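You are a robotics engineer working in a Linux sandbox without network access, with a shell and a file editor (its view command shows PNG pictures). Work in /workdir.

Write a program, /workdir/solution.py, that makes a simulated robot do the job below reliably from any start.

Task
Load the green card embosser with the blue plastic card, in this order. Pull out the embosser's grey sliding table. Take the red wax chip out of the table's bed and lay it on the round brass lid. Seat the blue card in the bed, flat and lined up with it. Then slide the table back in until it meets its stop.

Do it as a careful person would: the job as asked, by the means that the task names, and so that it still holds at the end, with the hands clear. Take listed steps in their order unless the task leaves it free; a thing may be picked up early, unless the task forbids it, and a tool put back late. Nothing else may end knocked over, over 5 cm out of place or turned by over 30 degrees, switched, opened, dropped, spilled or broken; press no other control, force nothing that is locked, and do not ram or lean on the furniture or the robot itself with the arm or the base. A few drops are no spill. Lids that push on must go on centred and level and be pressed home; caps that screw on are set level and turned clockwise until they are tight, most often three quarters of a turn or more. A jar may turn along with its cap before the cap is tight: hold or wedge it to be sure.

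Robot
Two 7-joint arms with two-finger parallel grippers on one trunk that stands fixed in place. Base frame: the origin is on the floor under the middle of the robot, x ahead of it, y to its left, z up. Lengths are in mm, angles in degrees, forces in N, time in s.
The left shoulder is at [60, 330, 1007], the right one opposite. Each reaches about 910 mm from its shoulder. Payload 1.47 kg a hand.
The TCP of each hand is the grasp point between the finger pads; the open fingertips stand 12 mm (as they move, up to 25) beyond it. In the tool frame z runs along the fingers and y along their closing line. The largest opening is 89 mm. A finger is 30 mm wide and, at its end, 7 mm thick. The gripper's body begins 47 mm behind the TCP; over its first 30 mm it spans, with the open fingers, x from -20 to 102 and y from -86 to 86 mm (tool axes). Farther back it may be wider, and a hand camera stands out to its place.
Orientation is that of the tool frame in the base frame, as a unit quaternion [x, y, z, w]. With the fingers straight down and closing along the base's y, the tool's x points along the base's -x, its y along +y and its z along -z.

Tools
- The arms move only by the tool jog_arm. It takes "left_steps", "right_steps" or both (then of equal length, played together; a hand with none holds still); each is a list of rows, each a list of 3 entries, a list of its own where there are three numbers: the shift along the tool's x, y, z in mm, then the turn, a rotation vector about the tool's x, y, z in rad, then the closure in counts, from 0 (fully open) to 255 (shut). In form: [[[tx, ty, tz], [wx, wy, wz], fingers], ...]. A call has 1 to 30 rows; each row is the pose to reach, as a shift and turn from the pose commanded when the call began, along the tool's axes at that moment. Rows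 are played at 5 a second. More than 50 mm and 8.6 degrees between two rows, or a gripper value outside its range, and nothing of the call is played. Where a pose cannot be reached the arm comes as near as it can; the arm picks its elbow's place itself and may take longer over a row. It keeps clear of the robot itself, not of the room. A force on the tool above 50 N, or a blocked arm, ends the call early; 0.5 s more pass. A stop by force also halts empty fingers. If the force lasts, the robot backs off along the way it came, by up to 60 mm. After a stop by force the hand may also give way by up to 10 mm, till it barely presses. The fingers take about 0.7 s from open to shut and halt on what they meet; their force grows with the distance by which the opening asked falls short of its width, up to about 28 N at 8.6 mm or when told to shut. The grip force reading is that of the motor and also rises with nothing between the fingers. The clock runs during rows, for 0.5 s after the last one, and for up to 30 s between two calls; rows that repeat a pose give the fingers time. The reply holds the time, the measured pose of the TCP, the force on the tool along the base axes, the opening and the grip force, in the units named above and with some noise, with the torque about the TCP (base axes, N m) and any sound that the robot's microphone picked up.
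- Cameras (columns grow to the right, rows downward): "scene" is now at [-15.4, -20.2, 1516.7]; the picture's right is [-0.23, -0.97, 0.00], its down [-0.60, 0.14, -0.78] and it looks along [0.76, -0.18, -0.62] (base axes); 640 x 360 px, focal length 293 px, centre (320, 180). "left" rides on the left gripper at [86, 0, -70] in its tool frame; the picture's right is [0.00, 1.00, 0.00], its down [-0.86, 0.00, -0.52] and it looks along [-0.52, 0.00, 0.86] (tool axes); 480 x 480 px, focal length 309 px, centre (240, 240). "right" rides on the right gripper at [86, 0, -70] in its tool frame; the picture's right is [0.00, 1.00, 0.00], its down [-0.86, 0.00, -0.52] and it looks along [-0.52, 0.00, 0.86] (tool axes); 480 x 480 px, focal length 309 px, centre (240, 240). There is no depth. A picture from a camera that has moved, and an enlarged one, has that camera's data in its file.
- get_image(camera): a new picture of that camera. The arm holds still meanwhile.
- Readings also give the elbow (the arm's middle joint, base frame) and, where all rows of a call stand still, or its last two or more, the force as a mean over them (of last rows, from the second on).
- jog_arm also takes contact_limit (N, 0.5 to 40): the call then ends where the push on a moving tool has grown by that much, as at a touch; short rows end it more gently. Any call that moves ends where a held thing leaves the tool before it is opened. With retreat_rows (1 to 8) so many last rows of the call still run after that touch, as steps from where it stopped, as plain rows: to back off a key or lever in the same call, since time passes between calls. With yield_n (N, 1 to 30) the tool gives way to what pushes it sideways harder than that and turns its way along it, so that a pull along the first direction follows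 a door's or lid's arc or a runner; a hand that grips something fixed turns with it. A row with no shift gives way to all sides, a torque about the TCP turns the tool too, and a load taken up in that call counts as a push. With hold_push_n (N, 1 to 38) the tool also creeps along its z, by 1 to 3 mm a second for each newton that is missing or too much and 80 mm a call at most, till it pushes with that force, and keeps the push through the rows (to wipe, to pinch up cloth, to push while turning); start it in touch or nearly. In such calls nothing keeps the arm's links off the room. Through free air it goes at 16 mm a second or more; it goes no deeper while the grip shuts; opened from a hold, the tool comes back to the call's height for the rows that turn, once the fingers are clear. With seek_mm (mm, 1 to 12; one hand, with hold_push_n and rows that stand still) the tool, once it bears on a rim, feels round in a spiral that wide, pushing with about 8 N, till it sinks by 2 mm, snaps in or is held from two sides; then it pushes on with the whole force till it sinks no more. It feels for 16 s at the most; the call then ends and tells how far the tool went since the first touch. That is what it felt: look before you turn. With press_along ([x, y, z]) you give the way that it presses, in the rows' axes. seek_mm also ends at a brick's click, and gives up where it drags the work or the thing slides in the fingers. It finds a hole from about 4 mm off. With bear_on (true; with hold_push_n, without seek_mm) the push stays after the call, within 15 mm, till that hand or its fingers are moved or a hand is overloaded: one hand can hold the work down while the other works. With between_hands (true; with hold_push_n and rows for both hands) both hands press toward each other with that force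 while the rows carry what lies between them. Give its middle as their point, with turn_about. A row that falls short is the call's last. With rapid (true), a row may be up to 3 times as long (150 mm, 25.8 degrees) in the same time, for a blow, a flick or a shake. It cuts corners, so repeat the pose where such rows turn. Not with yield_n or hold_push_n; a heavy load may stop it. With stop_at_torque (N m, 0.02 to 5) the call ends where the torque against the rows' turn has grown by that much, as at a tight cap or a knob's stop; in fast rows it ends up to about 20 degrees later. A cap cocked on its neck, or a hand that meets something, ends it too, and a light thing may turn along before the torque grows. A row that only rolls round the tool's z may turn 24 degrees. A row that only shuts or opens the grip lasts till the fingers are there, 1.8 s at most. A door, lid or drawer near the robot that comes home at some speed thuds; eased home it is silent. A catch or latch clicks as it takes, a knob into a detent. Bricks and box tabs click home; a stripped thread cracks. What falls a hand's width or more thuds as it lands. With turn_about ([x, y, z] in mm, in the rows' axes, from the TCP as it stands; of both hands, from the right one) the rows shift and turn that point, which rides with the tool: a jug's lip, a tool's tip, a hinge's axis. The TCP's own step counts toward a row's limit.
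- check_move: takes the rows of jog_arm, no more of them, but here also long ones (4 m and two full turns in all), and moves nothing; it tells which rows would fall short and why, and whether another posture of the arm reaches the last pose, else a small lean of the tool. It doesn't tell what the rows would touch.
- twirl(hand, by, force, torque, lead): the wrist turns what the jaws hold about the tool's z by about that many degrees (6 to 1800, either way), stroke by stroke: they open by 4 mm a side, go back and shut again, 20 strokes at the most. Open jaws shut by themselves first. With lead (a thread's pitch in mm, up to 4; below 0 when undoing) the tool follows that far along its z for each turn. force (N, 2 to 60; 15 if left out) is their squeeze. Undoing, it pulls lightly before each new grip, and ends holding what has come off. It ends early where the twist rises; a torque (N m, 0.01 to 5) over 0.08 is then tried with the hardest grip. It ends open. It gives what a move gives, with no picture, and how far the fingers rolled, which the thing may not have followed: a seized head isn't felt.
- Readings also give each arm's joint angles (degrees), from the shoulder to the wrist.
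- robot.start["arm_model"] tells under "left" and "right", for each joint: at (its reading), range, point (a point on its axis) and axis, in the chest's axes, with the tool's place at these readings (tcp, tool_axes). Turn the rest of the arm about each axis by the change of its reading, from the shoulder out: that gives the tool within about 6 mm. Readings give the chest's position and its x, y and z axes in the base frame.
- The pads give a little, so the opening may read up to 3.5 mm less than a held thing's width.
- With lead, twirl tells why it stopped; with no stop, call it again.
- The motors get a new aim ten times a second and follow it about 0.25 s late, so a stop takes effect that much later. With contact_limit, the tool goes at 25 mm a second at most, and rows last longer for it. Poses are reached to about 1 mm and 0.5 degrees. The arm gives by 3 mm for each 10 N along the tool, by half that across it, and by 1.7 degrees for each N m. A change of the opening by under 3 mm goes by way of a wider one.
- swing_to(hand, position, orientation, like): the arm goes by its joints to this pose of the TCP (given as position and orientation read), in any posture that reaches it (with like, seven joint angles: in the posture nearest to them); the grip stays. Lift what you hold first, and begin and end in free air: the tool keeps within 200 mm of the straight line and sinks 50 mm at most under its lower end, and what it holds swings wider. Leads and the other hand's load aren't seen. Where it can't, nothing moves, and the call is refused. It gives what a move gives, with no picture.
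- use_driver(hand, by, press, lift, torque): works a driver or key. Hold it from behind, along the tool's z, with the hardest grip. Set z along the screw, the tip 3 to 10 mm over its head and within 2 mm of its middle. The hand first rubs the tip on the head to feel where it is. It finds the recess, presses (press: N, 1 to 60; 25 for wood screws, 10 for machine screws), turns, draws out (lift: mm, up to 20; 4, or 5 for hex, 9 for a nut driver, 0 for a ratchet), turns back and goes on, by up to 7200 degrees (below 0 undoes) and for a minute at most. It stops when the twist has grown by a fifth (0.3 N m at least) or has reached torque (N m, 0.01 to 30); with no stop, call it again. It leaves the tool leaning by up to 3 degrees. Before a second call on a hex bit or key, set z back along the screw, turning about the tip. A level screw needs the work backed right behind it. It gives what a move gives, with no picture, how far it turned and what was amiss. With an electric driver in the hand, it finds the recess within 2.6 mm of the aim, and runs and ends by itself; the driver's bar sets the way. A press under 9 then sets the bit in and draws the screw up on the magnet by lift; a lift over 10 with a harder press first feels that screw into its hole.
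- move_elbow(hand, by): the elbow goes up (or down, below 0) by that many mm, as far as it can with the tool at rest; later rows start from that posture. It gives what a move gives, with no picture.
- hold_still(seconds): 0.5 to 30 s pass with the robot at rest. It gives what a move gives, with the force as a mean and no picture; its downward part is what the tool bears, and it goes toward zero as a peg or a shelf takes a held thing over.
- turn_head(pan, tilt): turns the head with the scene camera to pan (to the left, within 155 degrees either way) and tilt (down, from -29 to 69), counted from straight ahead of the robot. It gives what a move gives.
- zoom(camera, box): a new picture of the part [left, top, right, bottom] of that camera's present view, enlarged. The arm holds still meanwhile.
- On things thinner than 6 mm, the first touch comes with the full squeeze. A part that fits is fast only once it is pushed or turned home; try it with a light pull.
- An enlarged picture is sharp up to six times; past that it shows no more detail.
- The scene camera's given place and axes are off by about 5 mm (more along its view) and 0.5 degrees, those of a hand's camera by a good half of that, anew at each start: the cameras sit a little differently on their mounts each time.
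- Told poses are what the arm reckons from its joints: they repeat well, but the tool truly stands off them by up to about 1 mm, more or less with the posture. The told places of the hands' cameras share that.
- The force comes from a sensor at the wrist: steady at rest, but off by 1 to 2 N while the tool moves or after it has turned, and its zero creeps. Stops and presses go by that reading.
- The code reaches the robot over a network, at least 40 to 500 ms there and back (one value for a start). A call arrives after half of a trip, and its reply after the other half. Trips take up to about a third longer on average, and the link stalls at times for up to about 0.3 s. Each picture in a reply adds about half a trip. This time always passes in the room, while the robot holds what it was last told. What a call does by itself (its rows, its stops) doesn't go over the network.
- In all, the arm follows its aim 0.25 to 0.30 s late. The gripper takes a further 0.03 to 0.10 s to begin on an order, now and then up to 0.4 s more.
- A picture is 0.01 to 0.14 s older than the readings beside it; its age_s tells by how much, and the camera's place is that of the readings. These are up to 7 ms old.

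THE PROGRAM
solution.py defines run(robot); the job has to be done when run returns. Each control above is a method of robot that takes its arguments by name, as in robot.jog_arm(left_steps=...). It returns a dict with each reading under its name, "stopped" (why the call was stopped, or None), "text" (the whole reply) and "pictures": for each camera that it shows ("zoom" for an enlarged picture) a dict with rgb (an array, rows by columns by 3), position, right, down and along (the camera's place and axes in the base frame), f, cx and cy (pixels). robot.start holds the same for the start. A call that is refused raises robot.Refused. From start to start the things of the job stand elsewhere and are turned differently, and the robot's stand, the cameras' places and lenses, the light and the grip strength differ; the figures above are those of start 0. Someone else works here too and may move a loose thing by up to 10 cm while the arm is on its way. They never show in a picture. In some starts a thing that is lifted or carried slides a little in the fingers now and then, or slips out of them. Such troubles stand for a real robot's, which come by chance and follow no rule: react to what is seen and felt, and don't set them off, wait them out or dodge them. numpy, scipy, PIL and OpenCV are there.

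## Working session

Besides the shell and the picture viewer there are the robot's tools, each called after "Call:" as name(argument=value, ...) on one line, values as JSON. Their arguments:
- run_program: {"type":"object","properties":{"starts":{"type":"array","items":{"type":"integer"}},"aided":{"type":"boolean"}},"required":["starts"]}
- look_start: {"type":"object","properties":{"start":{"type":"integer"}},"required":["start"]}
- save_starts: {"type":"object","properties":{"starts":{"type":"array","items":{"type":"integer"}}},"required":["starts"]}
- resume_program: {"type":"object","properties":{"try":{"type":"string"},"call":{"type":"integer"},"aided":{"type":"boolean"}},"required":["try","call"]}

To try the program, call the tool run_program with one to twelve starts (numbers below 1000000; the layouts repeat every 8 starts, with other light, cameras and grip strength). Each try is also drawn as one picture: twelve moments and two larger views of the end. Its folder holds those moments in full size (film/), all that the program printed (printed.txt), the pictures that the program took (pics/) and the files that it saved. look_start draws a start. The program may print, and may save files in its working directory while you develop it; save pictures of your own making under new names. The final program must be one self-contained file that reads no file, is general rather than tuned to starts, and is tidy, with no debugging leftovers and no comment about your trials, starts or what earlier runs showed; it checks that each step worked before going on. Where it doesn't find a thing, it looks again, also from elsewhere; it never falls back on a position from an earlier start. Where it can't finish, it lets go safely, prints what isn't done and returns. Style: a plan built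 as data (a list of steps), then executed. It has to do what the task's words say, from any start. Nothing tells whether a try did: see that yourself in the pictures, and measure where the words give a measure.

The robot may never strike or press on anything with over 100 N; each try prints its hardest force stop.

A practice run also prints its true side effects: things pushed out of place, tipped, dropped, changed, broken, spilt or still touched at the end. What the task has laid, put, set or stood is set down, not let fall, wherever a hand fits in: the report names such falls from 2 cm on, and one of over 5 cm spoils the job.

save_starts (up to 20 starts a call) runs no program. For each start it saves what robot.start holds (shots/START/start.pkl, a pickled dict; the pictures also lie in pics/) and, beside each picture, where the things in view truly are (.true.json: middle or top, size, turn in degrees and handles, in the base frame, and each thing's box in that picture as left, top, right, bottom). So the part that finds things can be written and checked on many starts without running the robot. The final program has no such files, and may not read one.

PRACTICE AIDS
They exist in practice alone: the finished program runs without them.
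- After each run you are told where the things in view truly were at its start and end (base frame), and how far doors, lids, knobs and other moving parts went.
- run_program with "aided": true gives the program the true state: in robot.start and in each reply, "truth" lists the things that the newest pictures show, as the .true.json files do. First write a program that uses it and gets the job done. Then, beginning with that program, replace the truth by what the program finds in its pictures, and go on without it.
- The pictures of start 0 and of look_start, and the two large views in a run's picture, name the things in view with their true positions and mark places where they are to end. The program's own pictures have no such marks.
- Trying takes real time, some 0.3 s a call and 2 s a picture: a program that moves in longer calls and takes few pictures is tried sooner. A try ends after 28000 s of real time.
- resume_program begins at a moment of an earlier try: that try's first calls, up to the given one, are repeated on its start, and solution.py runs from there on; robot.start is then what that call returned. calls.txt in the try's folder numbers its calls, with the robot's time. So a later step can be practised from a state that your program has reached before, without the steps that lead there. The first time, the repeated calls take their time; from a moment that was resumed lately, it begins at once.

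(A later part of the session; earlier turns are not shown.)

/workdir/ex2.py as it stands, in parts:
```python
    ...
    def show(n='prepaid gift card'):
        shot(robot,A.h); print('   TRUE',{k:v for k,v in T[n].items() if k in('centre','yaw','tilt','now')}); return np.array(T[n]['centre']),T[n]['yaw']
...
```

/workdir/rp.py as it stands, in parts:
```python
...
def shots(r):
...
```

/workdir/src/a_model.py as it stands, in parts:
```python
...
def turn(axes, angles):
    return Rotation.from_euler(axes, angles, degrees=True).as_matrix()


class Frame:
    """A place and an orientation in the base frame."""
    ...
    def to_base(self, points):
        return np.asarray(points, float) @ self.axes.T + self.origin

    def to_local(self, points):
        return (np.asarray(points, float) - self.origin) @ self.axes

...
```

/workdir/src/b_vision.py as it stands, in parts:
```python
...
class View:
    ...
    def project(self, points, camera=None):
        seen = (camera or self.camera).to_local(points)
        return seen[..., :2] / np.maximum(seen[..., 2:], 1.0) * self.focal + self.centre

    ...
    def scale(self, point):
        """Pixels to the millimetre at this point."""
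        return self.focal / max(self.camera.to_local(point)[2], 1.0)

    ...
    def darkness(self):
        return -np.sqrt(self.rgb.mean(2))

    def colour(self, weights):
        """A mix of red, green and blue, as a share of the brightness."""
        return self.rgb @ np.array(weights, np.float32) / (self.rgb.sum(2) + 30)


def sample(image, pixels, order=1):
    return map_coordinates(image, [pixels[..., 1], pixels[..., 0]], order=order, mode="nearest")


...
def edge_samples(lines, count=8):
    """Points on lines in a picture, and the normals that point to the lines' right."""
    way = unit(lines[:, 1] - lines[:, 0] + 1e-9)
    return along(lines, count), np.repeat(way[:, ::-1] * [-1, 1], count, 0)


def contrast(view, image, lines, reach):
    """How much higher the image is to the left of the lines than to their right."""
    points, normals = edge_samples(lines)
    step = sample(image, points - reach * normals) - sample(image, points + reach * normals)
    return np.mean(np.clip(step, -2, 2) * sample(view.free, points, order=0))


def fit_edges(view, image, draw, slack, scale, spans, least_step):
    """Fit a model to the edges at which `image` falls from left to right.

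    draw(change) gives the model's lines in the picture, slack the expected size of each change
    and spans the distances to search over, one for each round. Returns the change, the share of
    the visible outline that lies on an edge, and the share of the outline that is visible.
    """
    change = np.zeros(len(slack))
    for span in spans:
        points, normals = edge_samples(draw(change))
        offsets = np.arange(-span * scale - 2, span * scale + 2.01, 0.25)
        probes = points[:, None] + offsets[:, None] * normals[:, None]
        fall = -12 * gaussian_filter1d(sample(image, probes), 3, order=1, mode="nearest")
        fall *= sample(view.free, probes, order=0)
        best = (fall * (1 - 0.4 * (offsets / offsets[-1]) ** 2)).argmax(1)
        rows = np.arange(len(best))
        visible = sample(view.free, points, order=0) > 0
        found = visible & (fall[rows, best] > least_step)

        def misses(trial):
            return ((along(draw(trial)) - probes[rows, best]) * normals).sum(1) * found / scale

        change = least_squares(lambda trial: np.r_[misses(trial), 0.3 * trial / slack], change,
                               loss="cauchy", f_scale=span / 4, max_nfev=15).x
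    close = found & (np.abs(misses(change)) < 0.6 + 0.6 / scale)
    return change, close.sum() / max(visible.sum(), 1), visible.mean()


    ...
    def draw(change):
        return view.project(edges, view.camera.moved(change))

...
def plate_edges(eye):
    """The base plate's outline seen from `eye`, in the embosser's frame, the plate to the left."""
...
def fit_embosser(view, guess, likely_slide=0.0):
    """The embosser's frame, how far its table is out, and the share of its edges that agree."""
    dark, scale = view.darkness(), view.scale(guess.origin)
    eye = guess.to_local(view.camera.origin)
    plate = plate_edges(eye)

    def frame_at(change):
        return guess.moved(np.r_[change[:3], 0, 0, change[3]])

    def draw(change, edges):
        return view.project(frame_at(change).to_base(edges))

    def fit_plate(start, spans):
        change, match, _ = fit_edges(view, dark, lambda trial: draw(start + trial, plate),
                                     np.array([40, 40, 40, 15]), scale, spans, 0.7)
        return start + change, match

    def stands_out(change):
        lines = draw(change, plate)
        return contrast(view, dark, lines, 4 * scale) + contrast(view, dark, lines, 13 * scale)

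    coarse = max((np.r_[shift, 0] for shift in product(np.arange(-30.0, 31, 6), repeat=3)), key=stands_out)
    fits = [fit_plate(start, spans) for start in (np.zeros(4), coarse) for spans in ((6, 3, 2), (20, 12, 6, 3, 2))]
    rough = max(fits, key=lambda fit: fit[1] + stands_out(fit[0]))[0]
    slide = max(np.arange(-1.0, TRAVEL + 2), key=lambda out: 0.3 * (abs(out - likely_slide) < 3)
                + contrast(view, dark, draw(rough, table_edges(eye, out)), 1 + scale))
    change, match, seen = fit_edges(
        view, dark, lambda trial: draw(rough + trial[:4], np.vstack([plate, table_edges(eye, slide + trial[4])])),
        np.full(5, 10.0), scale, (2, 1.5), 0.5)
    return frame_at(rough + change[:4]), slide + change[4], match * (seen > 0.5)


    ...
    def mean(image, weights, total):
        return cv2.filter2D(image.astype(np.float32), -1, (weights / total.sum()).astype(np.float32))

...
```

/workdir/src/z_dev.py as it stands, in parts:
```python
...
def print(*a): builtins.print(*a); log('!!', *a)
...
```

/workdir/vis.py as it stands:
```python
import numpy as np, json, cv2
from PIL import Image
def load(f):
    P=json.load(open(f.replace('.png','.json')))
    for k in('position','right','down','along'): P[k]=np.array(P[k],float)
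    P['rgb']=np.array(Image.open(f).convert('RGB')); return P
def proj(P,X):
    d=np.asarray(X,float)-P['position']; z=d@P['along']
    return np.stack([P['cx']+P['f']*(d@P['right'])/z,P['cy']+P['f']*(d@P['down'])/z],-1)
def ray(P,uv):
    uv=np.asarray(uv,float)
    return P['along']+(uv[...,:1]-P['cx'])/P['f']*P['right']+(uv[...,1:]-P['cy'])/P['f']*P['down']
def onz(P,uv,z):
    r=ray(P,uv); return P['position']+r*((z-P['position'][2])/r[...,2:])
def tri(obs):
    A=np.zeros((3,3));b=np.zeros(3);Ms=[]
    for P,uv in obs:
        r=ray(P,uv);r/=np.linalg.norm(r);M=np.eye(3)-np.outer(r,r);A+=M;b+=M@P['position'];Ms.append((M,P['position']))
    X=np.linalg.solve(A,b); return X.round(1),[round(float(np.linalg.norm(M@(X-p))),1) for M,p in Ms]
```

```bash
cd /workdir && sed -n 330,730p src/d_job.py
```

```text
            self.travel(self.arm.rest)
            self.arm = None

    def check_hold(self):
        name = self.scene.held
        if name and self.arm.width < self.arm.opening + 1.2:
            self.scene.held = None
            self.scene.doubted |= {name, "chip", "lid"}
            self.scene.things[name] = Frame([*self.tool_point(self.in_hand.origin)[:2], self.scene.counter + 10])
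            raise Setback(f"the {name} is no longer between the fingers")

    def tool_point(self, point):
        return self.arm.tool.to_base(point)

    # looking

    def head_view(self, point, span):
        """An enlarged picture from the head, `span` wide around a point."""
        whole = View(self.robot.get_image(camera="scene")["pictures"]["scene"])
        size = np.array(whole.free.shape[::-1])
        half = size / 2 * np.clip(span * whole.scale(point) / size[0], 1 / 6, 0.9)
        middle = np.clip(whole.project(point), half, size - half)
        frame = [int(value) for value in np.r_[middle - half, middle + half]]
        return View(self.robot.zoom(camera="scene", box=frame)["pictures"]["zoom"])

    def hand_view(self):
        """A picture from the working hand, whose camera is calibrated once its fingers show clearly."""
        arm = self.arm
        picture = arm.picture()
        if arm.mount is None and arm.width > FULL_OPEN - 2:
            arm.mount = find_mount(View(picture), arm.tool, arm.width)
        view = View(picture) if arm.mount is None else View(picture, arm.mount)
        view.hide(finger_blocks(arm.width) + WRIST_BLOCKS[:1], arm.tool)
        view.hide(PRESS_BLOCKS, self.scene.embosser)
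        return view

    def look_at(self, point, distance=NEAR):
        arm, scene = self.arm, self.scene
        ways = ways_to_look(scene, point, distance)
        self.travel(self.best_way(ways, scene.obstacles(), [arm])[1].poses[0])
        if not scene.held:
            arm.set_fingers(FULL_OPEN)
        return self.hand_view()

    def scan_for_embosser(self):
        """Frames of things that the head takes for the embosser: sure ones first, then mere guesses."""
        unsure = []
        for pan, tilt in HEAD_POSES:
            self.robot.turn_head(pan=pan, tilt=tilt)
            guesses = embosser_guesses(View(self.robot.get_image(camera="scene")["pictures"]["scene"]))
            unsure += [(pan, tilt, guess) for guess in guesses[:1]]
            for guess in guesses[:2]:
                view = self.head_view(guess.origin, 500)
                view.hide(PRESS_BLOCKS, guess)
                frame, _, match = fit_embosser(view, guess)
                if match > 0.62:
                    yield frame
        for pan, tilt, guess in unsure[:2]:
            self.robot.turn_head(pan=pan, tilt=tilt)
            yield guess

    def measure_embosser(self):
        """Measure the embosser and its table with the hand's camera till two looks agree; returns the view."""
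        scene = self.scene
        for back, side, farther in EMBOSSER_LOOKS:
            view = self.look_at(scene.embosser.to_base((-TRAVEL - back, side, 0)), NEAR + farther)
            frame, slide, match = fit_embosser(view, scene.embosser, scene.slide)
            if match > 0.72:
                agrees = np.linalg.norm(frame.origin - scene.embosser.origin) < 4
                scene.embosser, scene.slide = frame, slide
                if agrees and self.arm.mount is not None:
                    return view
        raise Unseen("the hand's camera does not make out the embosser")

    def places_to_look(self, name):
        """Points and distances to look from: where a thing was, where the head sees it, all round."""
        scene = self.scene
        if name in scene.things:
            yield scene.things[name].origin, NEAR
            yield scene.things[name].origin - 50 * scene.embosser.axes[:, 0], NEAR + 60
        if not scene.held:
            self.travel(self.arm.rest)
            if scene.sight(name, self.head_view(scene.bed.origin, 900)):
                yield scene.things[name].origin, NEAR + 60
        for spot in SEARCH_SPOTS:
            yield scene.embosser.to_base([*spot, COUNTER_Z]), FAR

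    def locate(self, name):
        self.scene.doubted.add(name)
        for point, distance in self.places_to_look(name):
            try:
                self.review(self.look_at(point, distance), set(self.scene.doubted))
            except NoRoom:
                continue
            if name not in self.scene.doubted:
                return
        raise Setback(f"the {name} is nowhere to be seen")

    def review(self, view, names):
        """Note where these things are, as far as the view shows them."""
        for name in ("lid", "chip", "card"):
            if name in names and self.scene.sight(name, view):
                self.scene.doubted.discard(name)

    # handling

    def take_handle(self, grip):
        """Feel the fingers down round the handle's bar and shut them; False if they don't hold it."""
        arm = self.arm
        across, _, fingers = tool_axes(grip[3:]).T
        self.travel(shifted(grip, -60 * fingers))
        arm.set_fingers(BAR_OPEN)
        for aside in (0, 2.5, -2.5):
            arm.glide(shifted(grip, aside * across - 20 * fingers), contact_limit=GUARD)
            touch = arm.feel(fingers, 17, 20, 3, 6)
            if touch is None or touch > 17:
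                arm.set_fingers(0)
                return abs(arm.width - 2 * BAR_RADIUS) < 4
        return False

    def slide_table(self, goal):
        """Take the table by its handle, ease it to its stop at `goal` and let go; returns a view of it."""
        scene = self.scene
        grip = self.choose(lambda: ways_to_slide(scene, goal), "table", "chip", "card").poses[0]
        arm, scene.at_stop, touch = self.arm, False, None
        if self.take_handle(grip):
            start, outward, distance = arm.pose, -scene.embosser.axes[:, 0], abs(goal - scene.slide)
            way = outward if goal else -outward
            arm.glide(shifted(start, max(0.0, distance - 5) * way), 4, contact_limit=20)
            left = distance - (arm.pose - start)[:3] @ way
            touch = arm.feel(way, left - 2, left + 6, max(0.3, left / 50), 8)
            scene.note_slide(np.clip(scene.slide + (arm.pose - start)[:3] @ outward, 0, TRAVEL))
        arm.set_fingers(BAR_OPEN)
        arm.glide(shifted(arm.pose, -40 * arm.tool.axes[:, 2]), contact_limit=GUARD)
        view = self.measure_embosser()
        if touch is None or abs(scene.slide - goal) > 4:
            raise Setback("the table has not met its stop")
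        scene.at_stop = True
        return view

    def hover_over(self, name, ways):
        """Bring the open hand right above a thing that still lies as planned; returns the way to grip it."""
        scene = self.scene
        for _ in range(4):
            way = self.choose(lambda: ways(scene), name)
            arm, planned = self.arm, scene.things[name]
            above = self.above(name, way)
            arm.opening = way.opening
            self.travel(above)
            drift = scene.drift(name, self.hand_view())
            if drift is None:
                self.locate(name)
                if np.linalg.norm(scene.things[name].origin - planned.origin) > 3:
                    continue
                arm.opening, drift = way.opening, np.zeros(3)
                self.travel(above)
            arm.glide(shifted(above, drift), contact_limit=GUARD)
            return way._replace(poses=[shifted(way.poses[0], drift)])
        raise Setback(f"the {name} does not stay where it was seen")

    def above(self, name, way):
        """A way's first pose, raised till the toe is clear above the thing."""
        top = self.scene.things[name].to_base(SHAPES[name])[:, 2].max()
        sunk = top - tool_frame(way.poses[0]).to_base(toe(way.opening))[2]
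        return shifted(way.poses[0], (sunk + HOVER) * UP)

    def lift(self, name, way, squeeze):
        """Shut the fingers on a thing, by `squeeze` more than it is wide, and lift it clear."""
        arm, scene = self.arm, self.scene
        self.in_hand = scene.things[name].seen_from(arm.tool)
        arm.set_fingers(way.span - squeeze)
        if not arm.opening + 1.2 < arm.width < way.span + 7:
            scene.doubted.add(name)
            arm.set_fingers(way.opening)
            raise Setback(f"the fingers did not shut on the {name}")
        scene.held = name
        self.rise(max(HOVER, scene.bed.origin[2] + HOVER + 2 - self.tool_point(toe(arm.width))[2]))
        self.check_hold()

    def sink_to(self, name, pose):
        depth = self.arm.pose[2] - pose[2]
        touch = self.arm.feel(-UP, depth - 3, depth, 3, 4)
        if touch is not None and touch < depth - 3:
            self.scene.doubted.add(name)
            raise Setback(f"the fingers meet something before they are round the {name}")
        if touch is not None:
            self.rise(1)

    def set_down(self, height, opening):
        """Lower what is held by about `height` till it or the fingers touch, and let go of it."""
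        arm, scene, name = self.arm, self.scene, self.scene.held
        touch = arm.feel(-UP, height - 3, height + 5, 1.5, 3)
        self.check_hold()
        if touch is None or touch < height - 7:
            raise Setback(f"the {name} does not touch down where it should")
        self.rise(0.6)
        self.let_go(opening)
        self.rise(height - 2)

    def let_go(self, opening):
        scene, tool = self.scene, self.arm.tool
        self.arm.set_fingers(opening)
        scene.things[scene.held] = Frame(tool.to_base(self.in_hand.origin), tool.axes @ self.in_hand.axes)
        scene.doubted.add(scene.held)
        scene.held = None

    def measure_held_card(self):
        """See how the card sits in the fingers; it may have slid or swung."""
        tool = self.arm.tool
        card = find_card(self.hand_view(), tool.to_base(self.in_hand.origin)[2] - 20)
        self.check_hold()
        if card is not None and np.linalg.norm(card.origin - tool.to_base(self.in_hand.origin)) < 35:
            self.in_hand = card.seen_from(self.arm.tool)

    def shift_card(self):
        """Move a card that the fingers can't get round to where they can; each time in a less usual way."""
        scene, rng = self.scene, np.random.default_rng(self.shifts)
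        way = self.choose(lambda: (way._replace(cost=way.cost + rng.uniform(0, 150 * self.shifts))
                                   for way in ways_to_shift_card(scene)), "card")
        self.shifts += 1
        arm, start, end = self.arm, way.poses[0], way.poses[-1]
        arm.opening = 0
        self.travel(self.above("card", way))
        scene.doubted |= {"card", "chip", "lid"}
        if way.pressed:
            self.bear_down(start)
            arm.press(PRESS_FORCE, (end - start)[:3])
        else:
            self.sink_to("card", start)
            arm.glide(end, 3, contact_limit=4)
            arm.glide(shifted(arm.pose, 4 * unit((start - end)[:3])), contact_limit=GUARD)
        self.rise(max(HOVER, self.above("card", way)[2] - arm.pose[2]))

    def bear_down(self, pose):
        """Put the fingertips down on what lies just under this pose."""
        depth = self.arm.pose[2] - pose[2]
        self.arm.feel(-UP, depth - 2, depth + 8, 1.0, 2)
        self.arm.press(PRESS_FORCE)

    # the steps

    def find_embosser(self):
        for arm in self.arms:
            if not arm.is_at(arm.rest, 5):
                arm.glide(arm.rest)
            if not arm.is_at(arm.rest, 5):
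                arm.unwind()
        scene = self.scene
        scene.embosser = next(self.embosser_candidates, None)
        if scene.embosser is None:
            raise Setback("the embosser is nowhere to be seen")
        view = self.head_view(scene.embosser.to_base((-TRAVEL, 0, 0)), 800)
        view.hide(BASE_BLOCKS[1:2] + PRESS_BLOCKS, scene.embosser)
        for name in ("lid", "card"):
            scene.sight(name, view)

    def pull_table(self):
        self.scene.doubted |= {"chip", "card"}
        self.review(self.slide_table(TRAVEL), {"chip", "lid"})

    def find_things(self):
        for name in ("lid", "chip", "card"):
            if name in self.scene.doubted:
                self.locate(name)

    def take_chip(self):
        way = self.hover_over("chip", ways_to_grip_chip)
        self.sink_to("chip", way.poses[0])
        self.lift("chip", way, 8)

    def lay_chip(self):
        arm, scene = self.arm, self.scene
        height = scene.bed.origin[2] + HOVER - scene.things["lid"].origin[2]
        for _ in range(4):
            planned = scene.things["lid"]
            way = self.choose(lambda: ways_to_lay_chip(scene, self.in_hand, arm.pose[3:]))
            self.travel(shifted(way.poses[0], height * UP))
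            if not scene.sight("lid", self.hand_view()):
                self.locate("lid")
            if np.linalg.norm(scene.things["lid"].origin - planned.origin) < 12:
                scene.things["lid"] = planned
                break
        else:
            raise Setback("the lid does not stay where it was seen")
        if not arm.is_at(shifted(way.poses[0], height * UP), 3):
            self.travel(shifted(way.poses[0], height * UP))
        self.set_down(height, arm.width + 12)
        scene.doubted.add("lid")
        self.find_things()
        if not scene.chip_is_laid():
            raise Setback("the chip does not lie on the middle of the lid")

    def take_card(self):
        self.scene.note_cork()
        try:
            way = self.hover_over("card", ways_to_grip_card)
        except NoRoom:
            self.shift_card()
            return
        if way.pressed:
            self.bear_down(way.poses[0])
        else:
            self.sink_to("card", way.poses[0])
        self.lift("card", way, 4 if way.pressed else 6)

    def seat_card(self):
        arm, scene = self.arm, self.scene
        for _ in range(4):
            self.measure_held_card()
            way = self.choose(lambda: ways_to_seat_card(scene, self.in_hand, arm.width))
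            there = arm.is_at(way.poses[0], 3.5)
            self.travel(way.poses[0])
            if there:
                break
        self.set_down(HOVER, way.opening)
        scene.things["card"] = Frame(scene.bed.origin, scene.things["card"].axes)
        self.review(self.measure_embosser(), {"card", "chip"})
        self.find_things()
        if not scene.card_is_seated():
            raise Setback("the card does not lie flat and in line with the bed")

    def push_table(self):
        self.review(self.slide_table(0.0), {"card", "chip"})

    def recover(self, trouble):
        """Get the hand out of touch, so that the next attempt starts in free air."""
        arm, scene = self.arm, self.scene
        if arm is None:
            return
        self.rise(np.clip(scene.bed.origin[2] + HOVER + 2 - self.tool_point(toe(arm.width))[2], 0, 40))
        if isinstance(trouble, (ShortReach, Unseen)) and not scene.held:
            self.rest()
            if isinstance(trouble, ShortReach):
                arm.unwind()
            elif scene.slide == 0 and not scene.card_is_seated():
                scene.embosser = None

    def finish(self):
        """Set down whatever is still held and take the hand away."""
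        if self.scene.held:
            self.arm.feel(-UP, 0, self.tool_point(toe(self.arm.width))[2] - self.scene.counter + 4, 2, 3)
            self.let_go(self.arm.width + 8)
            self.rise(HOVER)
        self.rest()


# ---------------------------------------------------------------- the plan

# A step is worked on until `is_done` holds for what was seen and felt; it gets so many attempts.
Step = namedtuple("Step", "name action is_done attempts")

PLAN = [
    Step("find the embosser", Worker.find_embosser,
         lambda scene: scene.embosser is not None, 4),
    Step("pull the table out", Worker.pull_table,
         lambda scene: scene.table_is_out() or scene.card_is_seated(), 6),
    Step("find the lid, the chip and the card", Worker.find_things,
         lambda scene: not scene.doubted, 14),
    Step("take the chip", Worker.take_chip,
         lambda scene: scene.held == "chip" or scene.chip_is_laid(), 8),
    Step("lay the chip on the lid", Worker.lay_chip,
         Scene.chip_is_laid, 8),
    Step("take the card", Worker.take_card,
         lambda scene: scene.held == "card" or scene.card_is_seated(), 12),
    Step("seat the card in the bed", Worker.seat_card,
         Scene.card_is_seated, 8),
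    Step("slide the table in to its stop", Worker.push_table,
         Scene.table_is_in, 4),
]


def attempt(robot, name, action, *arguments):
    """Run an action; returns what went wrong, or None."""
    try:
        action(*arguments)
    except (Setback, robot.Refused) as trouble:
        print(f"{name}: {trouble}")
        return trouble
    return None


def run(robot):
    worker, used = Worker(robot), Counter()
    while True:
        step = next((step for step in PLAN if not step.is_done(worker.scene)), None)
        if step is None or used[step.name] == step.attempts:
            break
        used[step.name] += 1
        trouble = attempt(robot, step.name, step.action, worker)
        if trouble:
            attempt(robot, "back off", worker.recover, trouble)
    for _ in range(2):
        if not attempt(robot, "clear the hands", worker.finish):
            break
    if step is None:
        print("Done: the chip lies on the lid, the card is seated and the table is at its stop.")
    else:
        print("Not done: " + "; ".join(left.name for left in PLAN[PLAN.index(step):]))
```

```bash
cd /workdir && cat t9.py rp.py src/z_dev.py mktest.py sl.sh build.sh; ls runs
```

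```text
from rp import *
rng=np.random.default_rng(1); tot=0
for r in sys.argv[1:]:
  lines=open(r+'/log.txt').read().split('\n'); ns=[]; last=None
  for l in lines:
    if re.match(r'\d+ (get_image|zoom)',l): last=int(l.split()[0])
    if 'fit_embosser' in l and last not in ns: ns.append(last)
  for n,f,h,v,T,E in shots(r):
    if n not in ns[1:3]+ns[-1:]: continue
    for k in range(8):
        d=rng.uniform(-25,25,3); y=rng.uniform(-3,3); tot+=1
        fr,sl,m=fit_embosser(v,Frame(E+d,turn('z',y)))
        if abs(fr.origin-E).max()>3 or min(abs(sl),abs(sl-95))>2:
            f2,s2,m2=fit_embosser(v,fr)
            print(r[5:],n,d,round(y,1),np.r_[fr.origin-E,fr.yaw,sl,m*100],np.r_[f2.origin-E,f2.yaw,s2,m2*100])
print(tot)
# replay helper: views of a dev run
import glob,re,pickle,time,sys,os
from vis import load
from stats import Eof
exec(''.join(open(f'src/{n}.py').read() for n in('a_model','b_vision','c_arm','d_job')))
np.set_printoptions(precision=1,suppress=True,linewidth=200)
NAMES={'chip':'dye chip','lid':'brass lid','card':'prepaid gift card'}
def views(r):
    E=Eof(int(re.search(r'start(\d+)',r).group(1))); last=None; M={}
    for n,name,rep in pickle.load(open(r+'/replies.pkl','rb')):
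        if 'left_position' in rep: last=rep
        fs=glob.glob(f'{r}/pics/{n:03d}_*.png')
        if name not in('get_image','zoom'): continue
        yield n,name,rep,last,E
def shots(r):
    fs=[f for f in sorted(glob.glob(r+'/pics/*.png')) if not f.split('/')[-1].startswith('000')]; M={}
    vs=list(views(r)); assert len(fs)==len(vs),(len(fs),len(vs))
    for f,(n,name,rep,last,E) in zip(fs,vs):
        h=f.split('_')[-1][:-4]; P=load(f); T={k:t for t in rep.get('truth',[]) or [] for k,v in NAMES.items() if t['name']==v}
        if h in('left','right'):
            tool=Frame(last[h+'_position'],Rotation.from_quat(last[h+'_orientation']).as_matrix()); w=last[h+'_gripper_width']
            if M.get(h) is None and w>87: M[h]=find_mount(View(P),tool,w)
            v=View(P,M[h]) if M.get(h) is not None else View(P); v.hide(finger_blocks(w)+WRIST_BLOCKS[:1],tool)
        else: v=View(P)
        v.hide(PRESS_BLOCKS,Frame(E)); yield n,f,h,v,T,E


# ================= DEV TAIL
import builtins, time, traceback, pickle
np.set_printoptions(precision=1, suppress=True, linewidth=220)
LOG = open('log.txt', 'w')
def log(*a): builtins.print(*a, file=LOG, flush=True)
def print(*a): builtins.print(*a); log('!!', *a)
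TRUTH = {}; DEV = {'n': 0}; REPLIES = []
class Spy:
    def __init__(s, r): s._r = r; s.start = r.start; s.Refused = r.Refused
    def __getattr__(s, name):
        def call(**kw):
            DEV['n'] += 1
            r = getattr(s._r, name)(**kw)
            for t in r.get('truth', []) or []: TRUTH[t['name']] = t
            REPLIES.append((DEV['n'], name, {k: v for k, v in r.items() if k not in ('pictures', 'text')}))
            if name == 'jog_arm':
                h = 'left' if 'left_steps' in kw else 'right'; rows = kw[h + '_steps']
                ang = tool_angles(Rotation.from_quat(r[h + '_orientation']).as_matrix())
                log(DEV['n'], h[0], len(rows), 'rows ->', np.r_[r[h + '_position'], ang], 'w', r[h + '_gripper_width'], 'F', r[h + '_wrist_force'], 'q', np.round(r[h + '_joint angles']).astype(int).tolist(), 't', r['clock'], {k: v for k, v in kw.items() if k[0] in 'ch'} or '', (r['stopped'] or '')[:62], r.get('heard') or '')
            else: log(DEV['n'], name, kw)
            return r
        return call
NAMES = {'chip': 'dye chip', 'lid': 'brass lid', 'card': 'prepaid gift card'}
def tr(name):
    t = TRUTH.get(NAMES[name]); return t and (t['centre'], t['yaw'], t['tilt'])
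_sight = Scene.sight
def sight(s, name, view):
    ok = _sight(s, name, view); t = s.things.get(name)
    log('   sight', name, ok and np.r_[t.origin, t.yaw, t.slope], 'TRUE', tr(name)); return ok
Scene.sight = sight
def traced(cls, name, after=None):
    f = getattr(cls, name) if cls else globals()[name]
    def g(*a, **k):
        t = time.process_time(); r = f(*a, **k)
        if after: log('   ' + name, after(r, *a), 'cpu', round(time.process_time() - t, 1))
        return r
    setattr(cls, name, g) if cls else globals().__setitem__(name, g)
traced(None, 'find_mount', lambda r, *a: r)
traced(None, 'fit_embosser', lambda r, *a: np.r_[r[0].origin, r[0].yaw, r[1], 100 * r[2]])
traced(Scene, 'drift', lambda r, s, n, v: (n, str(r), tr(n)))
traced(Worker, 'best_way', lambda r, *a: (r[0].hand, round(float(r[1].cost), 1), float(r[1].opening), bool(r[1].pressed), [str(p) for p in r[1].poses]))
traced(Worker, 'route', lambda r, *a: (str((r[1] - r[0])[:3]), str((r[2] - r[3])[:3])))
traced(Worker, 'measure_held_card', lambda r, w: (str(w.in_hand.origin), str(w.tool_point(w.in_hand.origin)), str(Rotation.from_matrix(w.arm.tool.axes @ w.in_hand.axes).as_euler('ZXY', degrees=True)), 'TRUE', tr('card')))
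_attempt = attempt
def attempt(robot, name, *a):
    log('==', name); return _attempt(robot, name, *a)
_run = run
def run(robot):
    DEV['start'] = robot.start
    try: _run(Spy(robot))
    except Exception: print(traceback.format_exc())
    pickle.dump(REPLIES, open('replies.pkl', 'wb'))
import sys,pickle
# mktest.py start:kind:arg ...
T={}
for a in sys.argv[1:]:
    s,k,*v=a.split(':'); d=pickle.load(open(f'shots/{s}/start.pkl','rb'))
    T[tuple(d['left_position'])]=(k,[float(x) for x in v])
open('src/z_test.py','w').write('TESTS = '+repr(T)+'''
def test(kind):
    for p, (k, v) in TESTS.items():
        if k == kind and np.abs(np.array(p) - DEV['start']['left_position']).max() < 1.5 and not DEV.get(kind):
            DEV[kind] = True; log('** TEST', kind, v); return v
def spill(w, goal, v):
    arm = w.arm; p = arm.pose + (goal - arm.pose) * v[0]
    if len(v) > 1: p[0] += v[1]
    if len(v) > 2: p[3] += v[2]
    w.travel(p); o = arm.opening; arm.set_fingers(arm.width + 10); w.rise(4); arm.set_fingers(o); w.check_hold()
def seat(w):
    v = test('card')
    if v: spill(w, w.choose(lambda: ways_to_seat_card(w.scene, w.in_hand, w.arm.width)).poses[0], v)
    Worker.seat_card(w)
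def lay(w):
    v = test('chip')
    if v: spill(w, np.r_[w.scene.things['lid'].origin[:2], w.arm.pose[2:]], v)
    fool(w, 'lid'); Worker.lay_chip(w)
def fool(w, name):
    v = test('fool' + name)
    if v:
        t = w.scene.things[name]; w.scene.things[name] = Frame(t.origin + [v[0], v[1], 0], turn('z', v[2]) @ t.axes)
def take_chip(w): fool(w, 'chip'); Worker.take_chip(w)
def take_card(w): fool(w, 'card'); Worker.take_card(w)
PLAN = [s._replace(action={'seat_card': seat, 'lay_chip': lay, 'take_chip': take_chip, 'take_card': take_card}.get(s.action.__name__, s.action)) for s in PLAN]
''')
#!/bin/bash
# short log
sed -e 's/  */ /g' -e 's/stopped in row [0-9]* ([a-z]* hand): the force.*/TOUCH/' -e "s/{'contact_limit': \([0-9.]*\)}/cl\1/" -e 's/ rows -> / /' -e 's/ q \[[^]]*\]//' -e 's/\[ /[/g' -e 's/ \]/]/g' -e "s/'//g" $1/log.txt | grep -v get_image | cut -c1-${2:-170}
#!/bin/bash
# build.sh [extra files]: concatenates the sources (plus dev tails) into solution.py
cd /workdir && cat src/a_model.py src/b_vision.py src/c_arm.py src/d_job.py "$@" > solution.py && python -m py_compile solution.py && wc -l solution.py
002_start4
003_start4
004_start3
005_start0
005_start2
006_start1
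006_start3
006_start5
006_start6
006_start7
006_start8
008_start5
009_start5
010_start1
010_start2
011_start1
012_start2
012_start8
013_start10
013_start12
013_start16
013_start9
```

```bash
cd /workdir && ls runs/013_start16/pics | head -20; grep -n "fit_embosser" runs/013_start16/log.txt | head; python mont.py 2 1.5 runs/013_start16/pics/*_left.png 2>/dev/null; cat mont.py
```

```text
000_left.json
000_left.png
000_right.json
000_right.png
000_scene.json
000_scene.png
006_scene.json
006_scene.png
007_scene.json
007_scene.png
008_zoom.json
008_zoom.png
009_scene.json
009_scene.png
010_zoom.json
010_zoom.png
015_left.json
015_left.png
8:   fit_embosser [811.8 163.3 913.1  -0.3  10.1] cpu 0.1
22:   fit_embosser [820.8 162.  904.9  -0.3  -2.8] cpu 0.1
23:   fit_embosser [823.8 162.  905.4   0.    0.2] cpu 0.1
import sys
from PIL import Image, ImageDraw
import os
cols=int(sys.argv[1]); sc=float(sys.argv[2]); fs=sys.argv[3:]
ims=[Image.open(f).convert('RGB') for f in fs]
ims=[i.resize((int(i.width*sc),int(i.height*sc)),Image.LANCZOS) for i in ims]
w=max(i.width for i in ims);h=max(i.height for i in ims)
W=Image.new('RGB',(w*cols,h*((len(ims)+cols-1)//cols)))
for k,i in enumerate(ims):
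    ImageDraw.Draw(i).text((2,2),fs[k].replace('runs/','').replace('pics/',''),fill=(255,255,0))
    W.paste(i,((k%cols)*w,(k//cols)*h))
W.save('/tmp/m.png')
```

```bash
cd /workdir && ls runs/011_start1/pics/*left.png | head -8; python mont.py 2 1.4 runs/013_start16/pics/015_left.png $(ls runs/011_start1/pics/*left.png | sed -n '2p;4p;$p')
```

```text
runs/011_start1/pics/000_left.png
runs/011_start1/pics/015_left.png
runs/011_start1/pics/034_left.png
runs/011_start1/pics/038_left.png
runs/011_start1/pics/042_left.png
runs/011_start1/pics/050_left.png
runs/011_start1/pics/060_left.png
runs/011_start1/pics/065_left.png
```

View /tmp/m.png

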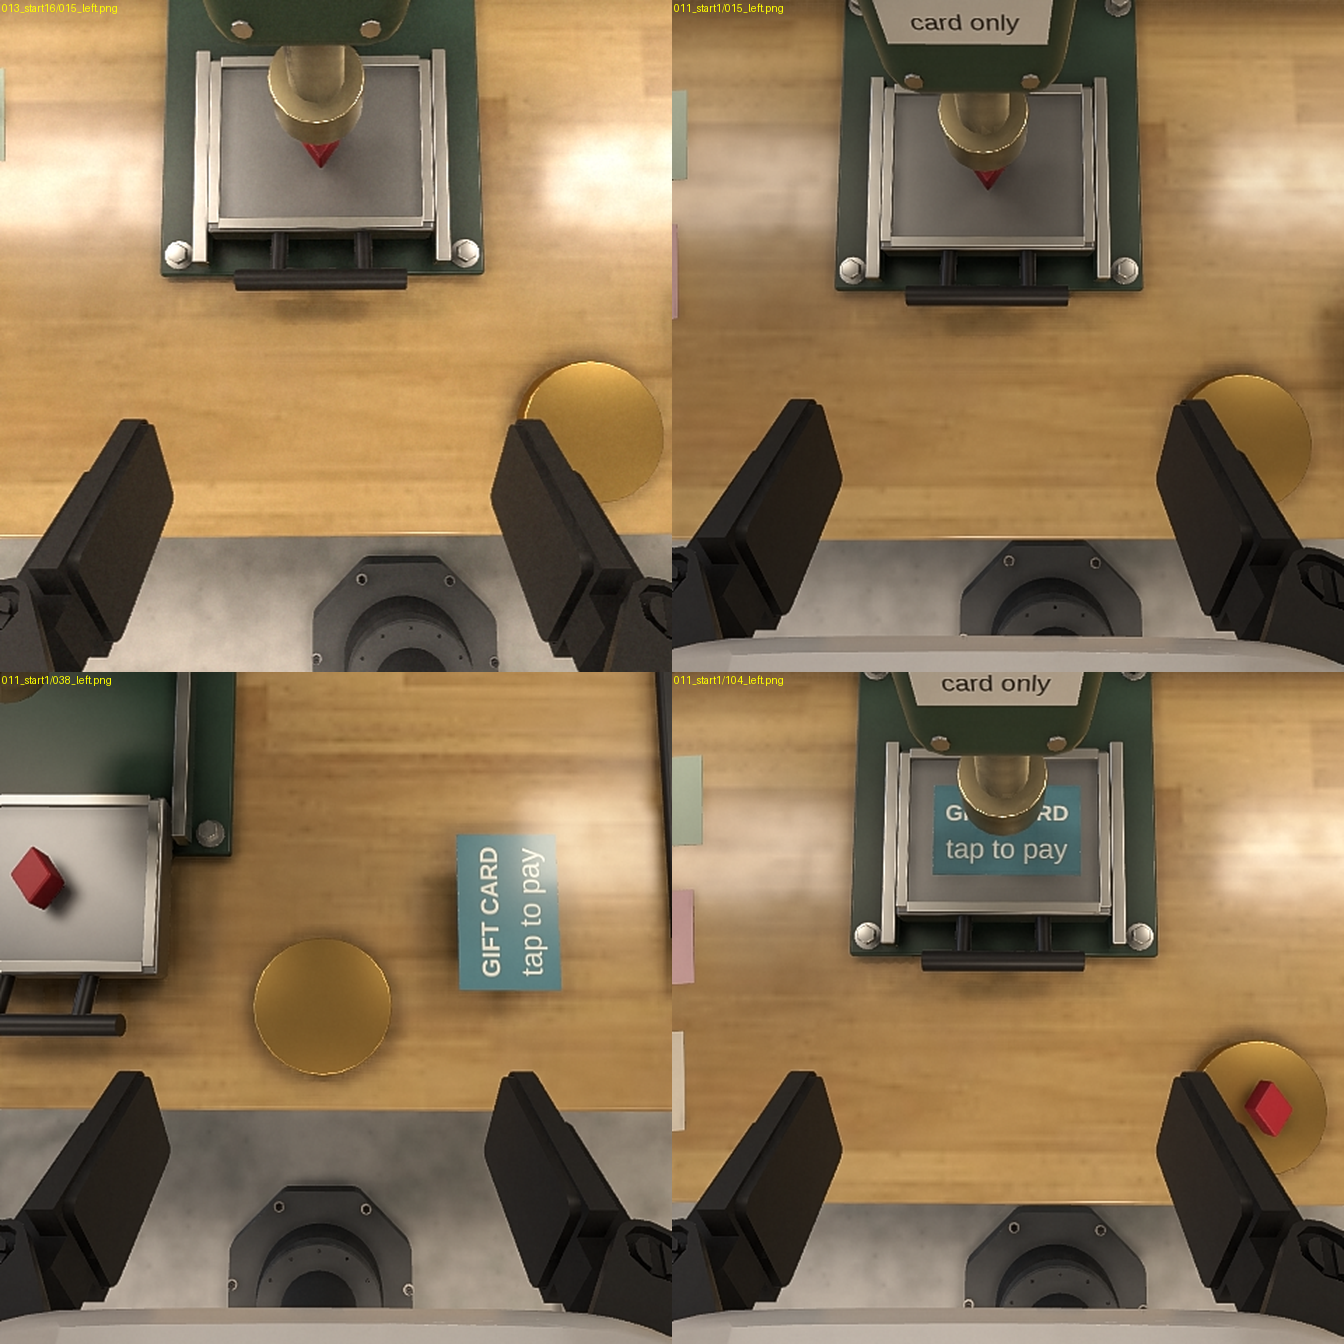

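```bash
cd /workdir && python - <<'E'
p='src/b_vision.py'; s=open(p).read()
s=s.replace("""    dark, scale = view.darkness(), view.scale(guess.origin)
    eye = guess""","""    dark, green, scale = view.darkness(), 15 * view.colour((-1, 1, 0)), view.scale(guess.origin)
    eye = guess""")
s=s.replace("return contrast(view, dark, lines, 4 * scale) + contrast(view, dark, lines, 13 * scale)","return contrast(view, dark / 3, lines, 4 * scale) + contrast(view, green, lines, 4 * scale)")
open(p,'w').write(s)
E
time python t9.py runs/006* runs/01[0-3]* | tail -12
```

```text
Traceback (most recent call last):
  File "/workdir/t9.py", line 8, in <module>
    for n,f,h,v,T,E in shots(r):
                       ~~~~~^^^
  File "/workdir/rp.py", line 17, in shots
    vs=list(views(r)); assert len(fs)==len(vs),(len(fs),len(vs))
  File "/workdir/rp.py", line 10, in views
    for n,name,rep in pickle.load(open(r+'/replies.pkl','rb')):
                                  ~~~~^^^^^^^^^^^^^^^^^^^^^^^
FileNotFoundError: [Errno 2] No such file or directory: 'runs/006_start1/replies.pkl'

real	0m0.684s
user	0m0.694s
sys	0m0.101s
```

```bash
cd /workdir && ls runs/*/replies.pkl; time python t9.py $(dirname runs/01*/replies.pkl) | tail -12
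```

```text
runs/010_start1/replies.pkl
runs/010_start2/replies.pkl
runs/011_start1/replies.pkl
runs/012_start2/replies.pkl
runs/012_start8/replies.pkl
runs/013_start10/replies.pkl
runs/013_start12/replies.pkl
runs/013_start16/replies.pkl
runs/013_start9/replies.pkl
010_start2 6 [-17.6  16.    9.2] 1.7 [-4.3  6.  22.4  0.5 -0.2 74.6] [-4.2  6.  22.3  0.5 -0.2 74.6]
010_start2 6 [-15.4  15.1 -15.4] -2.5 [-4.3  6.  22.4  0.5 -0.2 74.6] [-4.2  6.  22.3  0.5 -0.2 74.6]
010_start2 6 [17.8 18.1 18.8] -0.2 [-4.2  6.  22.3  0.5 -0.2 74.6] [-4.2  6.  22.3  0.5 -0.2 74.6]
010_start2 6 [-11.3 -24.6   7.3] 1.3 [-4.2  6.  22.3  0.5 -0.2 74.6] [-4.1  6.  22.3  0.5 -0.1 74.6]
012_start2 25 [ -6.4  -1.1 -18.6] -1.7 [  8.4 -13.7 -42.3   0.   86.5  58.7] [  8.5 -13.8 -42.2   0.   86.5  57.8]
012_start2 25 [ 14.1 -12.4 -21.2] 2.8 [ 45.4 -13.7 -42.4  -0.1  14.9  69.8] [ 45.6 -13.7 -42.1   0.   15.2  69.8]
012_start8 26 [  8.5   9.6 -16.8] -2.9 [ 46.3  16.8 -45.   -0.2  15.   70.5] [ 45.9 -15.3 -44.3   0.1  14.9  69.7]
012_start8 26 [ -7.5  12.8 -21.7] -2.0 [  9.2  16.9 -45.9  -0.1  89.5  69.1] [  7.9 -15.4 -44.8   0.1  87.9  67.3]
013_start10 25 [ 15.7  -1.7 -11.3] -1.3 [21.5  0.1 -0.2  0.1 95.1 64.4] [ -0.2   0.    0.1   0.1  95.  100. ]
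013_start10 51 [ 18.5 -15.1 -19.8] -0.6 [ 46.7 -15.7 -43.7   0.1  15.5  66.7] [ 46.7 -15.7 -43.7   0.1  15.5  66.7]
013_start12 27 [-20.8  -9.4 -12.2] 1.5 [  8.8 -15.4 -45.   -0.1  86.1  72.7] [  8.9 -15.5 -45.   -0.   86.2  72.7]
168
real	2m12.112s
user	2m11.770s
sys	0m0.365s
```

```bash
cd /workdir && python - <<'E'
p='src/b_vision.py'; s=open(p).read()
s=s.replace("""    return np.mean(np.clip(step, -2, 2) * sample(view.free, points, order=0))
""","""    visible = sample(view.free, points, order=0) > 0
    return np.clip(step, -2, 2)[visible].sum() / max(visible.sum(), 0.4 * len(points))
""")
s=s.replace('''"""How much higher the image is to the left of the lines than to their right."""''','''"""How much higher the image is to the left of the lines than to their right, where they show."""''')
open(p,'w').write(s)
E
nproc; time (for r in $(dirname runs/01*/replies.pkl); do OMP_NUM_THREADS=1 python t9.py $r > /tmp/t9_$(basename $r).txt & done; wait); cat /tmp/t9_* | cut -c1-170 | tail -30
```

```text
2
010_start1 6 [-18.3  -4.8 -14.8] -1.4 [ 3.  -7.6 -0.2  0.2 12.  85.4] [ 3.1 -7.6 -0.2  0.2 12.  85.4]
010_start1 6 [ 12.5 -11.   -0.7] 2.9 [ 2.4 -7.7  0.3  0.2 12.  85.4] [ 3.1 -7.5 -0.2  0.2 12.  85.4]
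010_start1 6 [23.1 11.2  2.1] -1.3 [ 3.1 -7.5 -0.2  0.2 12.  85.4] [ 3.  -7.6 -0.1  0.2 12.  85.4]
010_start1 6 [-17.   23.5   0.8] -2.3 [ 3.  -7.6 -0.1  0.2 12.  85.4] [ 2.9 -7.6 -0.1  0.2 12.  87. ]
8
010_start2 6 [  0.6  22.5 -17.8] 2.7 [-4.2  6.  22.3  0.5 -0.2 74.6] [-4.3  6.  22.3  0.5 -0.2 74.6]
010_start2 6 [-9.4 -3.8 16.4] -0.5 [-4.2  6.  22.3  0.5 -0.2 74.6] [-4.2  6.  22.3  0.5 -0.2 74.6]
010_start2 6 [  2.5 -23.6  12.7] 0.2 [-4.3  6.  22.3  0.5 -0.2 74.6] [-4.2  6.  22.3  0.5 -0.2 74.6]
010_start2 6 [-8.5 14.4 -9.8] -0.3 [-4.3  6.  22.4  0.5 -0.2 74.6] [-4.2  6.  22.3  0.5 -0.2 74.6]
010_start2 6 [-18.3  -4.8 -14.8] -1.4 [-4.3  6.  22.3  0.5 -0.2 74.6] [-4.2  6.  22.3  0.5 -0.2 74.6]
010_start2 6 [ 12.5 -11.   -0.7] 2.9 [-4.2  6.  22.3  0.5 -0.2 74.6] [-4.2  6.  22.3  0.5 -0.2 74.6]
010_start2 6 [23.1 11.2  2.1] -1.3 [-4.2  6.  22.3  0.5 -0.1 74.6] [-4.2  6.  22.3  0.5 -0.2 74.6]
010_start2 6 [-17.   23.5   0.8] -2.3 [-4.2  6.  22.3  0.5 -0.2 74.6] [-4.2  6.  22.3  0.5 -0.2 74.6]
8
011_start1 26 [-15.4  15.1 -15.4] -2.5 [ 46.3 -16.3 -43.6   0.   14.7  68.5] [ 46.3 -16.2 -43.6   0.1  14.9  68.5]
011_start1 81 [19.7 -3.9  4.5] -2.9 [21.5 -0.6  0.2 -0.1 -0.2 72.7] [ 0.2 -0.6  0.2 -0.   0.4 95.8]
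24
24
012_start8 82 [19.7 -3.9  4.5] -2.9 [21.5  0.8 -0.1 -0.   1.8 76.7] [ 0.3  0.8 -0.  -0.   0.4 85.4]
24
013_start10 25 [-15.4  15.1 -15.4] -2.5 [ 45.5 -16.  -44.1   0.2  14.8  69. ] [ 45.5 -15.9 -44.    0.2  14.9  69. ]
013_start10 51 [ 8.7 21.  16.3] 2.3 [21.  -0.1 -0.5  0.1  2.9 69.8] [-0.5 -0.2 -0.1  0.1 95.1 98.1]
24
013_start12 334 [19.7 -3.9  4.5] -2.9 [21.7  1.   0.9 -0.1  2.8 73.6] [  0.6   1.    0.8  -0.1  95.4 100. ]
24
013_start16 12 [-17.   23.5   0.8] -2.3 [-2.8 -1.3  0.  -0.2 -2.5 86. ] [ 0.3 -1.2  0.  -0.3  0.5 91.3]
8
013_start9 26 [-15.4  15.1 -15.4] -2.5 [  8.   17.4 -44.3  -0.4  86.6  63.6] [ 45.2 -15.  -43.5  -0.1  14.5  70.9]
013_start9 166 [19.7 -3.9  4.5] -2.9 [21.5  0.7 -0.2 -0.2  0.  68.9] [ 0.1  0.7  0.  -0.1  0.4 95.7]
24
real	1m4.859s
user	2m7.058s
sys	0m1.342s
```

```bash
cd /workdir && python - <<'E'
p='src/b_vision.py'; s=open(p).read()
a=s.index("    coarse = max((np.r_[shift, 0]"); b=s.index("    slide = max(np.arange(-1.0")
s=s[:a]+"""    rough, fits = np.zeros(4), []
    for _ in range(2):
        coarse = max((np.r_[shift, rough[3]] for shift in product(np.arange(-30.0, 31, 6), repeat=3)), key=stands_out)
        fits += [fit_plate(start, spans) for start in (rough, coarse) for spans in ((6, 3, 2), (20, 12, 6, 3, 2))]
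        rough = max(fits, key=lambda fit: fit[1] + stands_out(fit[0]))[0]
"""+s[b:]
open(p,'w').write(s)
p='src/d_job.py'; s=open(p).read()
s=s.replace("if match > 0.72:","if match > 0.76:")
open(p,'w').write(s)
E
time (for r in $(dirname runs/01[1-3]*/replies.pkl); do OMP_NUM_THREADS=1 python t9.py $r > /tmp/t9_$(basename $r).txt & done; wait); cat /tmp/t9_01[1-3]* | cut -c1-170 | tail -30; ./build.sh src/z_dev.py
```

```text
011_start1 26 [-15.4  15.1 -15.4] -2.5 [ 46.2 -16.2 -43.5   0.   14.7  68.5] [ 46.3 -16.2 -43.5   0.   15.   68.5]
24
24
24
013_start10 25 [-15.4  15.1 -15.4] -2.5 [ 45.5 -16.  -44.1   0.2  14.8  69. ] [ 45.5 -15.9 -44.    0.2  14.9  69. ]
24
013_start12 334 [19.7 -3.9  4.5] -2.9 [21.7  1.   0.9 -0.1  2.8 73.6] [  0.6   1.    0.8  -0.1  95.4 100. ]
24
013_start16 12 [-17.   23.5   0.8] -2.3 [-2.8 -1.3  0.  -0.2 -2.5 86. ] [ 0.3 -1.2 -0.  -0.3  0.4 91.3]
8
24
1476 solution.py
real	1m45.845s
user	3m27.780s
sys	0m0.752s
```

```bash
cd /workdir && cat > /tmp/d.py <<'E'
import sys; sys.path.insert(0,'/workdir')
from rp import *
for r,N,d,y in (('runs/011_start1',26,[-15.4,15.1,-15.4],-2.5),('runs/013_start12',334,[19.7,-3.9,4.5],-2.9)):
  for n,f,h,v,T,E in shots(r):
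    if n!=N: continue
    g=Frame(E+d,turn('z',y)); fr,sl,m=fit_embosser(v,g)
    dark,green,sc=v.darkness(),15*v.colour((-1,1,0)),v.scale(E)
    for F in (Frame(E),fr):
        L=v.project(F.to_base(plate_edges(g.to_local(v.camera.origin))))
        p,nm=edge_samples(L); vis=sample(v.free,p,0)>0
        print(F.origin-E,contrast(v,dark/3,L,4*sc),contrast(v,green,L,4*sc),vis.reshape(-1,8).sum(1))
E
python /tmp/d.py
```

```text
[0. 0. 0.] 0.7277409338182018 1.6163268550749748 [0 7 8 8 8 0 7 8 8 8]
[ 46.2 -16.3 -43.6] 1.178015532316985 1.1140163562915943 [0 0 7 8 8 0 7 8 8 8]
[0. 0. 0.] 0.7304323315620422 1.6052799224853516 [0 8 8 8 8 0 8 8 8 8]
[21.7  1.   0.9] 0.8566455517785024 1.2577367233017744 [0 5 8 8 8 0 6 8 8 8]
```

```bash
cd /workdir && python - <<'E'
p='src/b_vision.py'; s=open(p).read()
a=s.index("    def stands_out(change):"); b=s.index("    slide = max(np.arange(-1.0")
s=s[:a]+"""    def stands_out(change):
        return contrast(view, green, draw(change, plate), 4 * scale)

    coarse = max((np.r_[shift, 0] for shift in product(np.arange(-30.0, 31, 6), repeat=3)), key=stands_out)
    fits = [fit_plate(start, spans) for start in (np.zeros(4), coarse) for spans in ((6, 3, 2), (20, 12, 6, 3, 2))]
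    rough = max(fits, key=lambda fit: fit[1] + stands_out(fit[0]))[0]
"""+s[b:]
open(p,'w').write(s)
E
time (for r in $(dirname runs/01[1-3]*/replies.pkl); do OMP_NUM_THREADS=1 python t9.py $r > /tmp/t9_$(basename $r).txt & done; wait); cat /tmp/t9_01[1-3]* | cut -c1-170 | tail -30; ./build.sh src/z_dev.py
```

```text
24
24
24
013_start10 51 [19.7 -3.9  4.5] -2.9 [21.  -0.2 -0.5  0.1  2.9 69.8] [-0.5 -0.2 -0.1  0.1 95.1 98.1]
24
24
8
24
1473 solution.py
real	0m35.421s
user	1m8.893s
sys	0m0.672s
```

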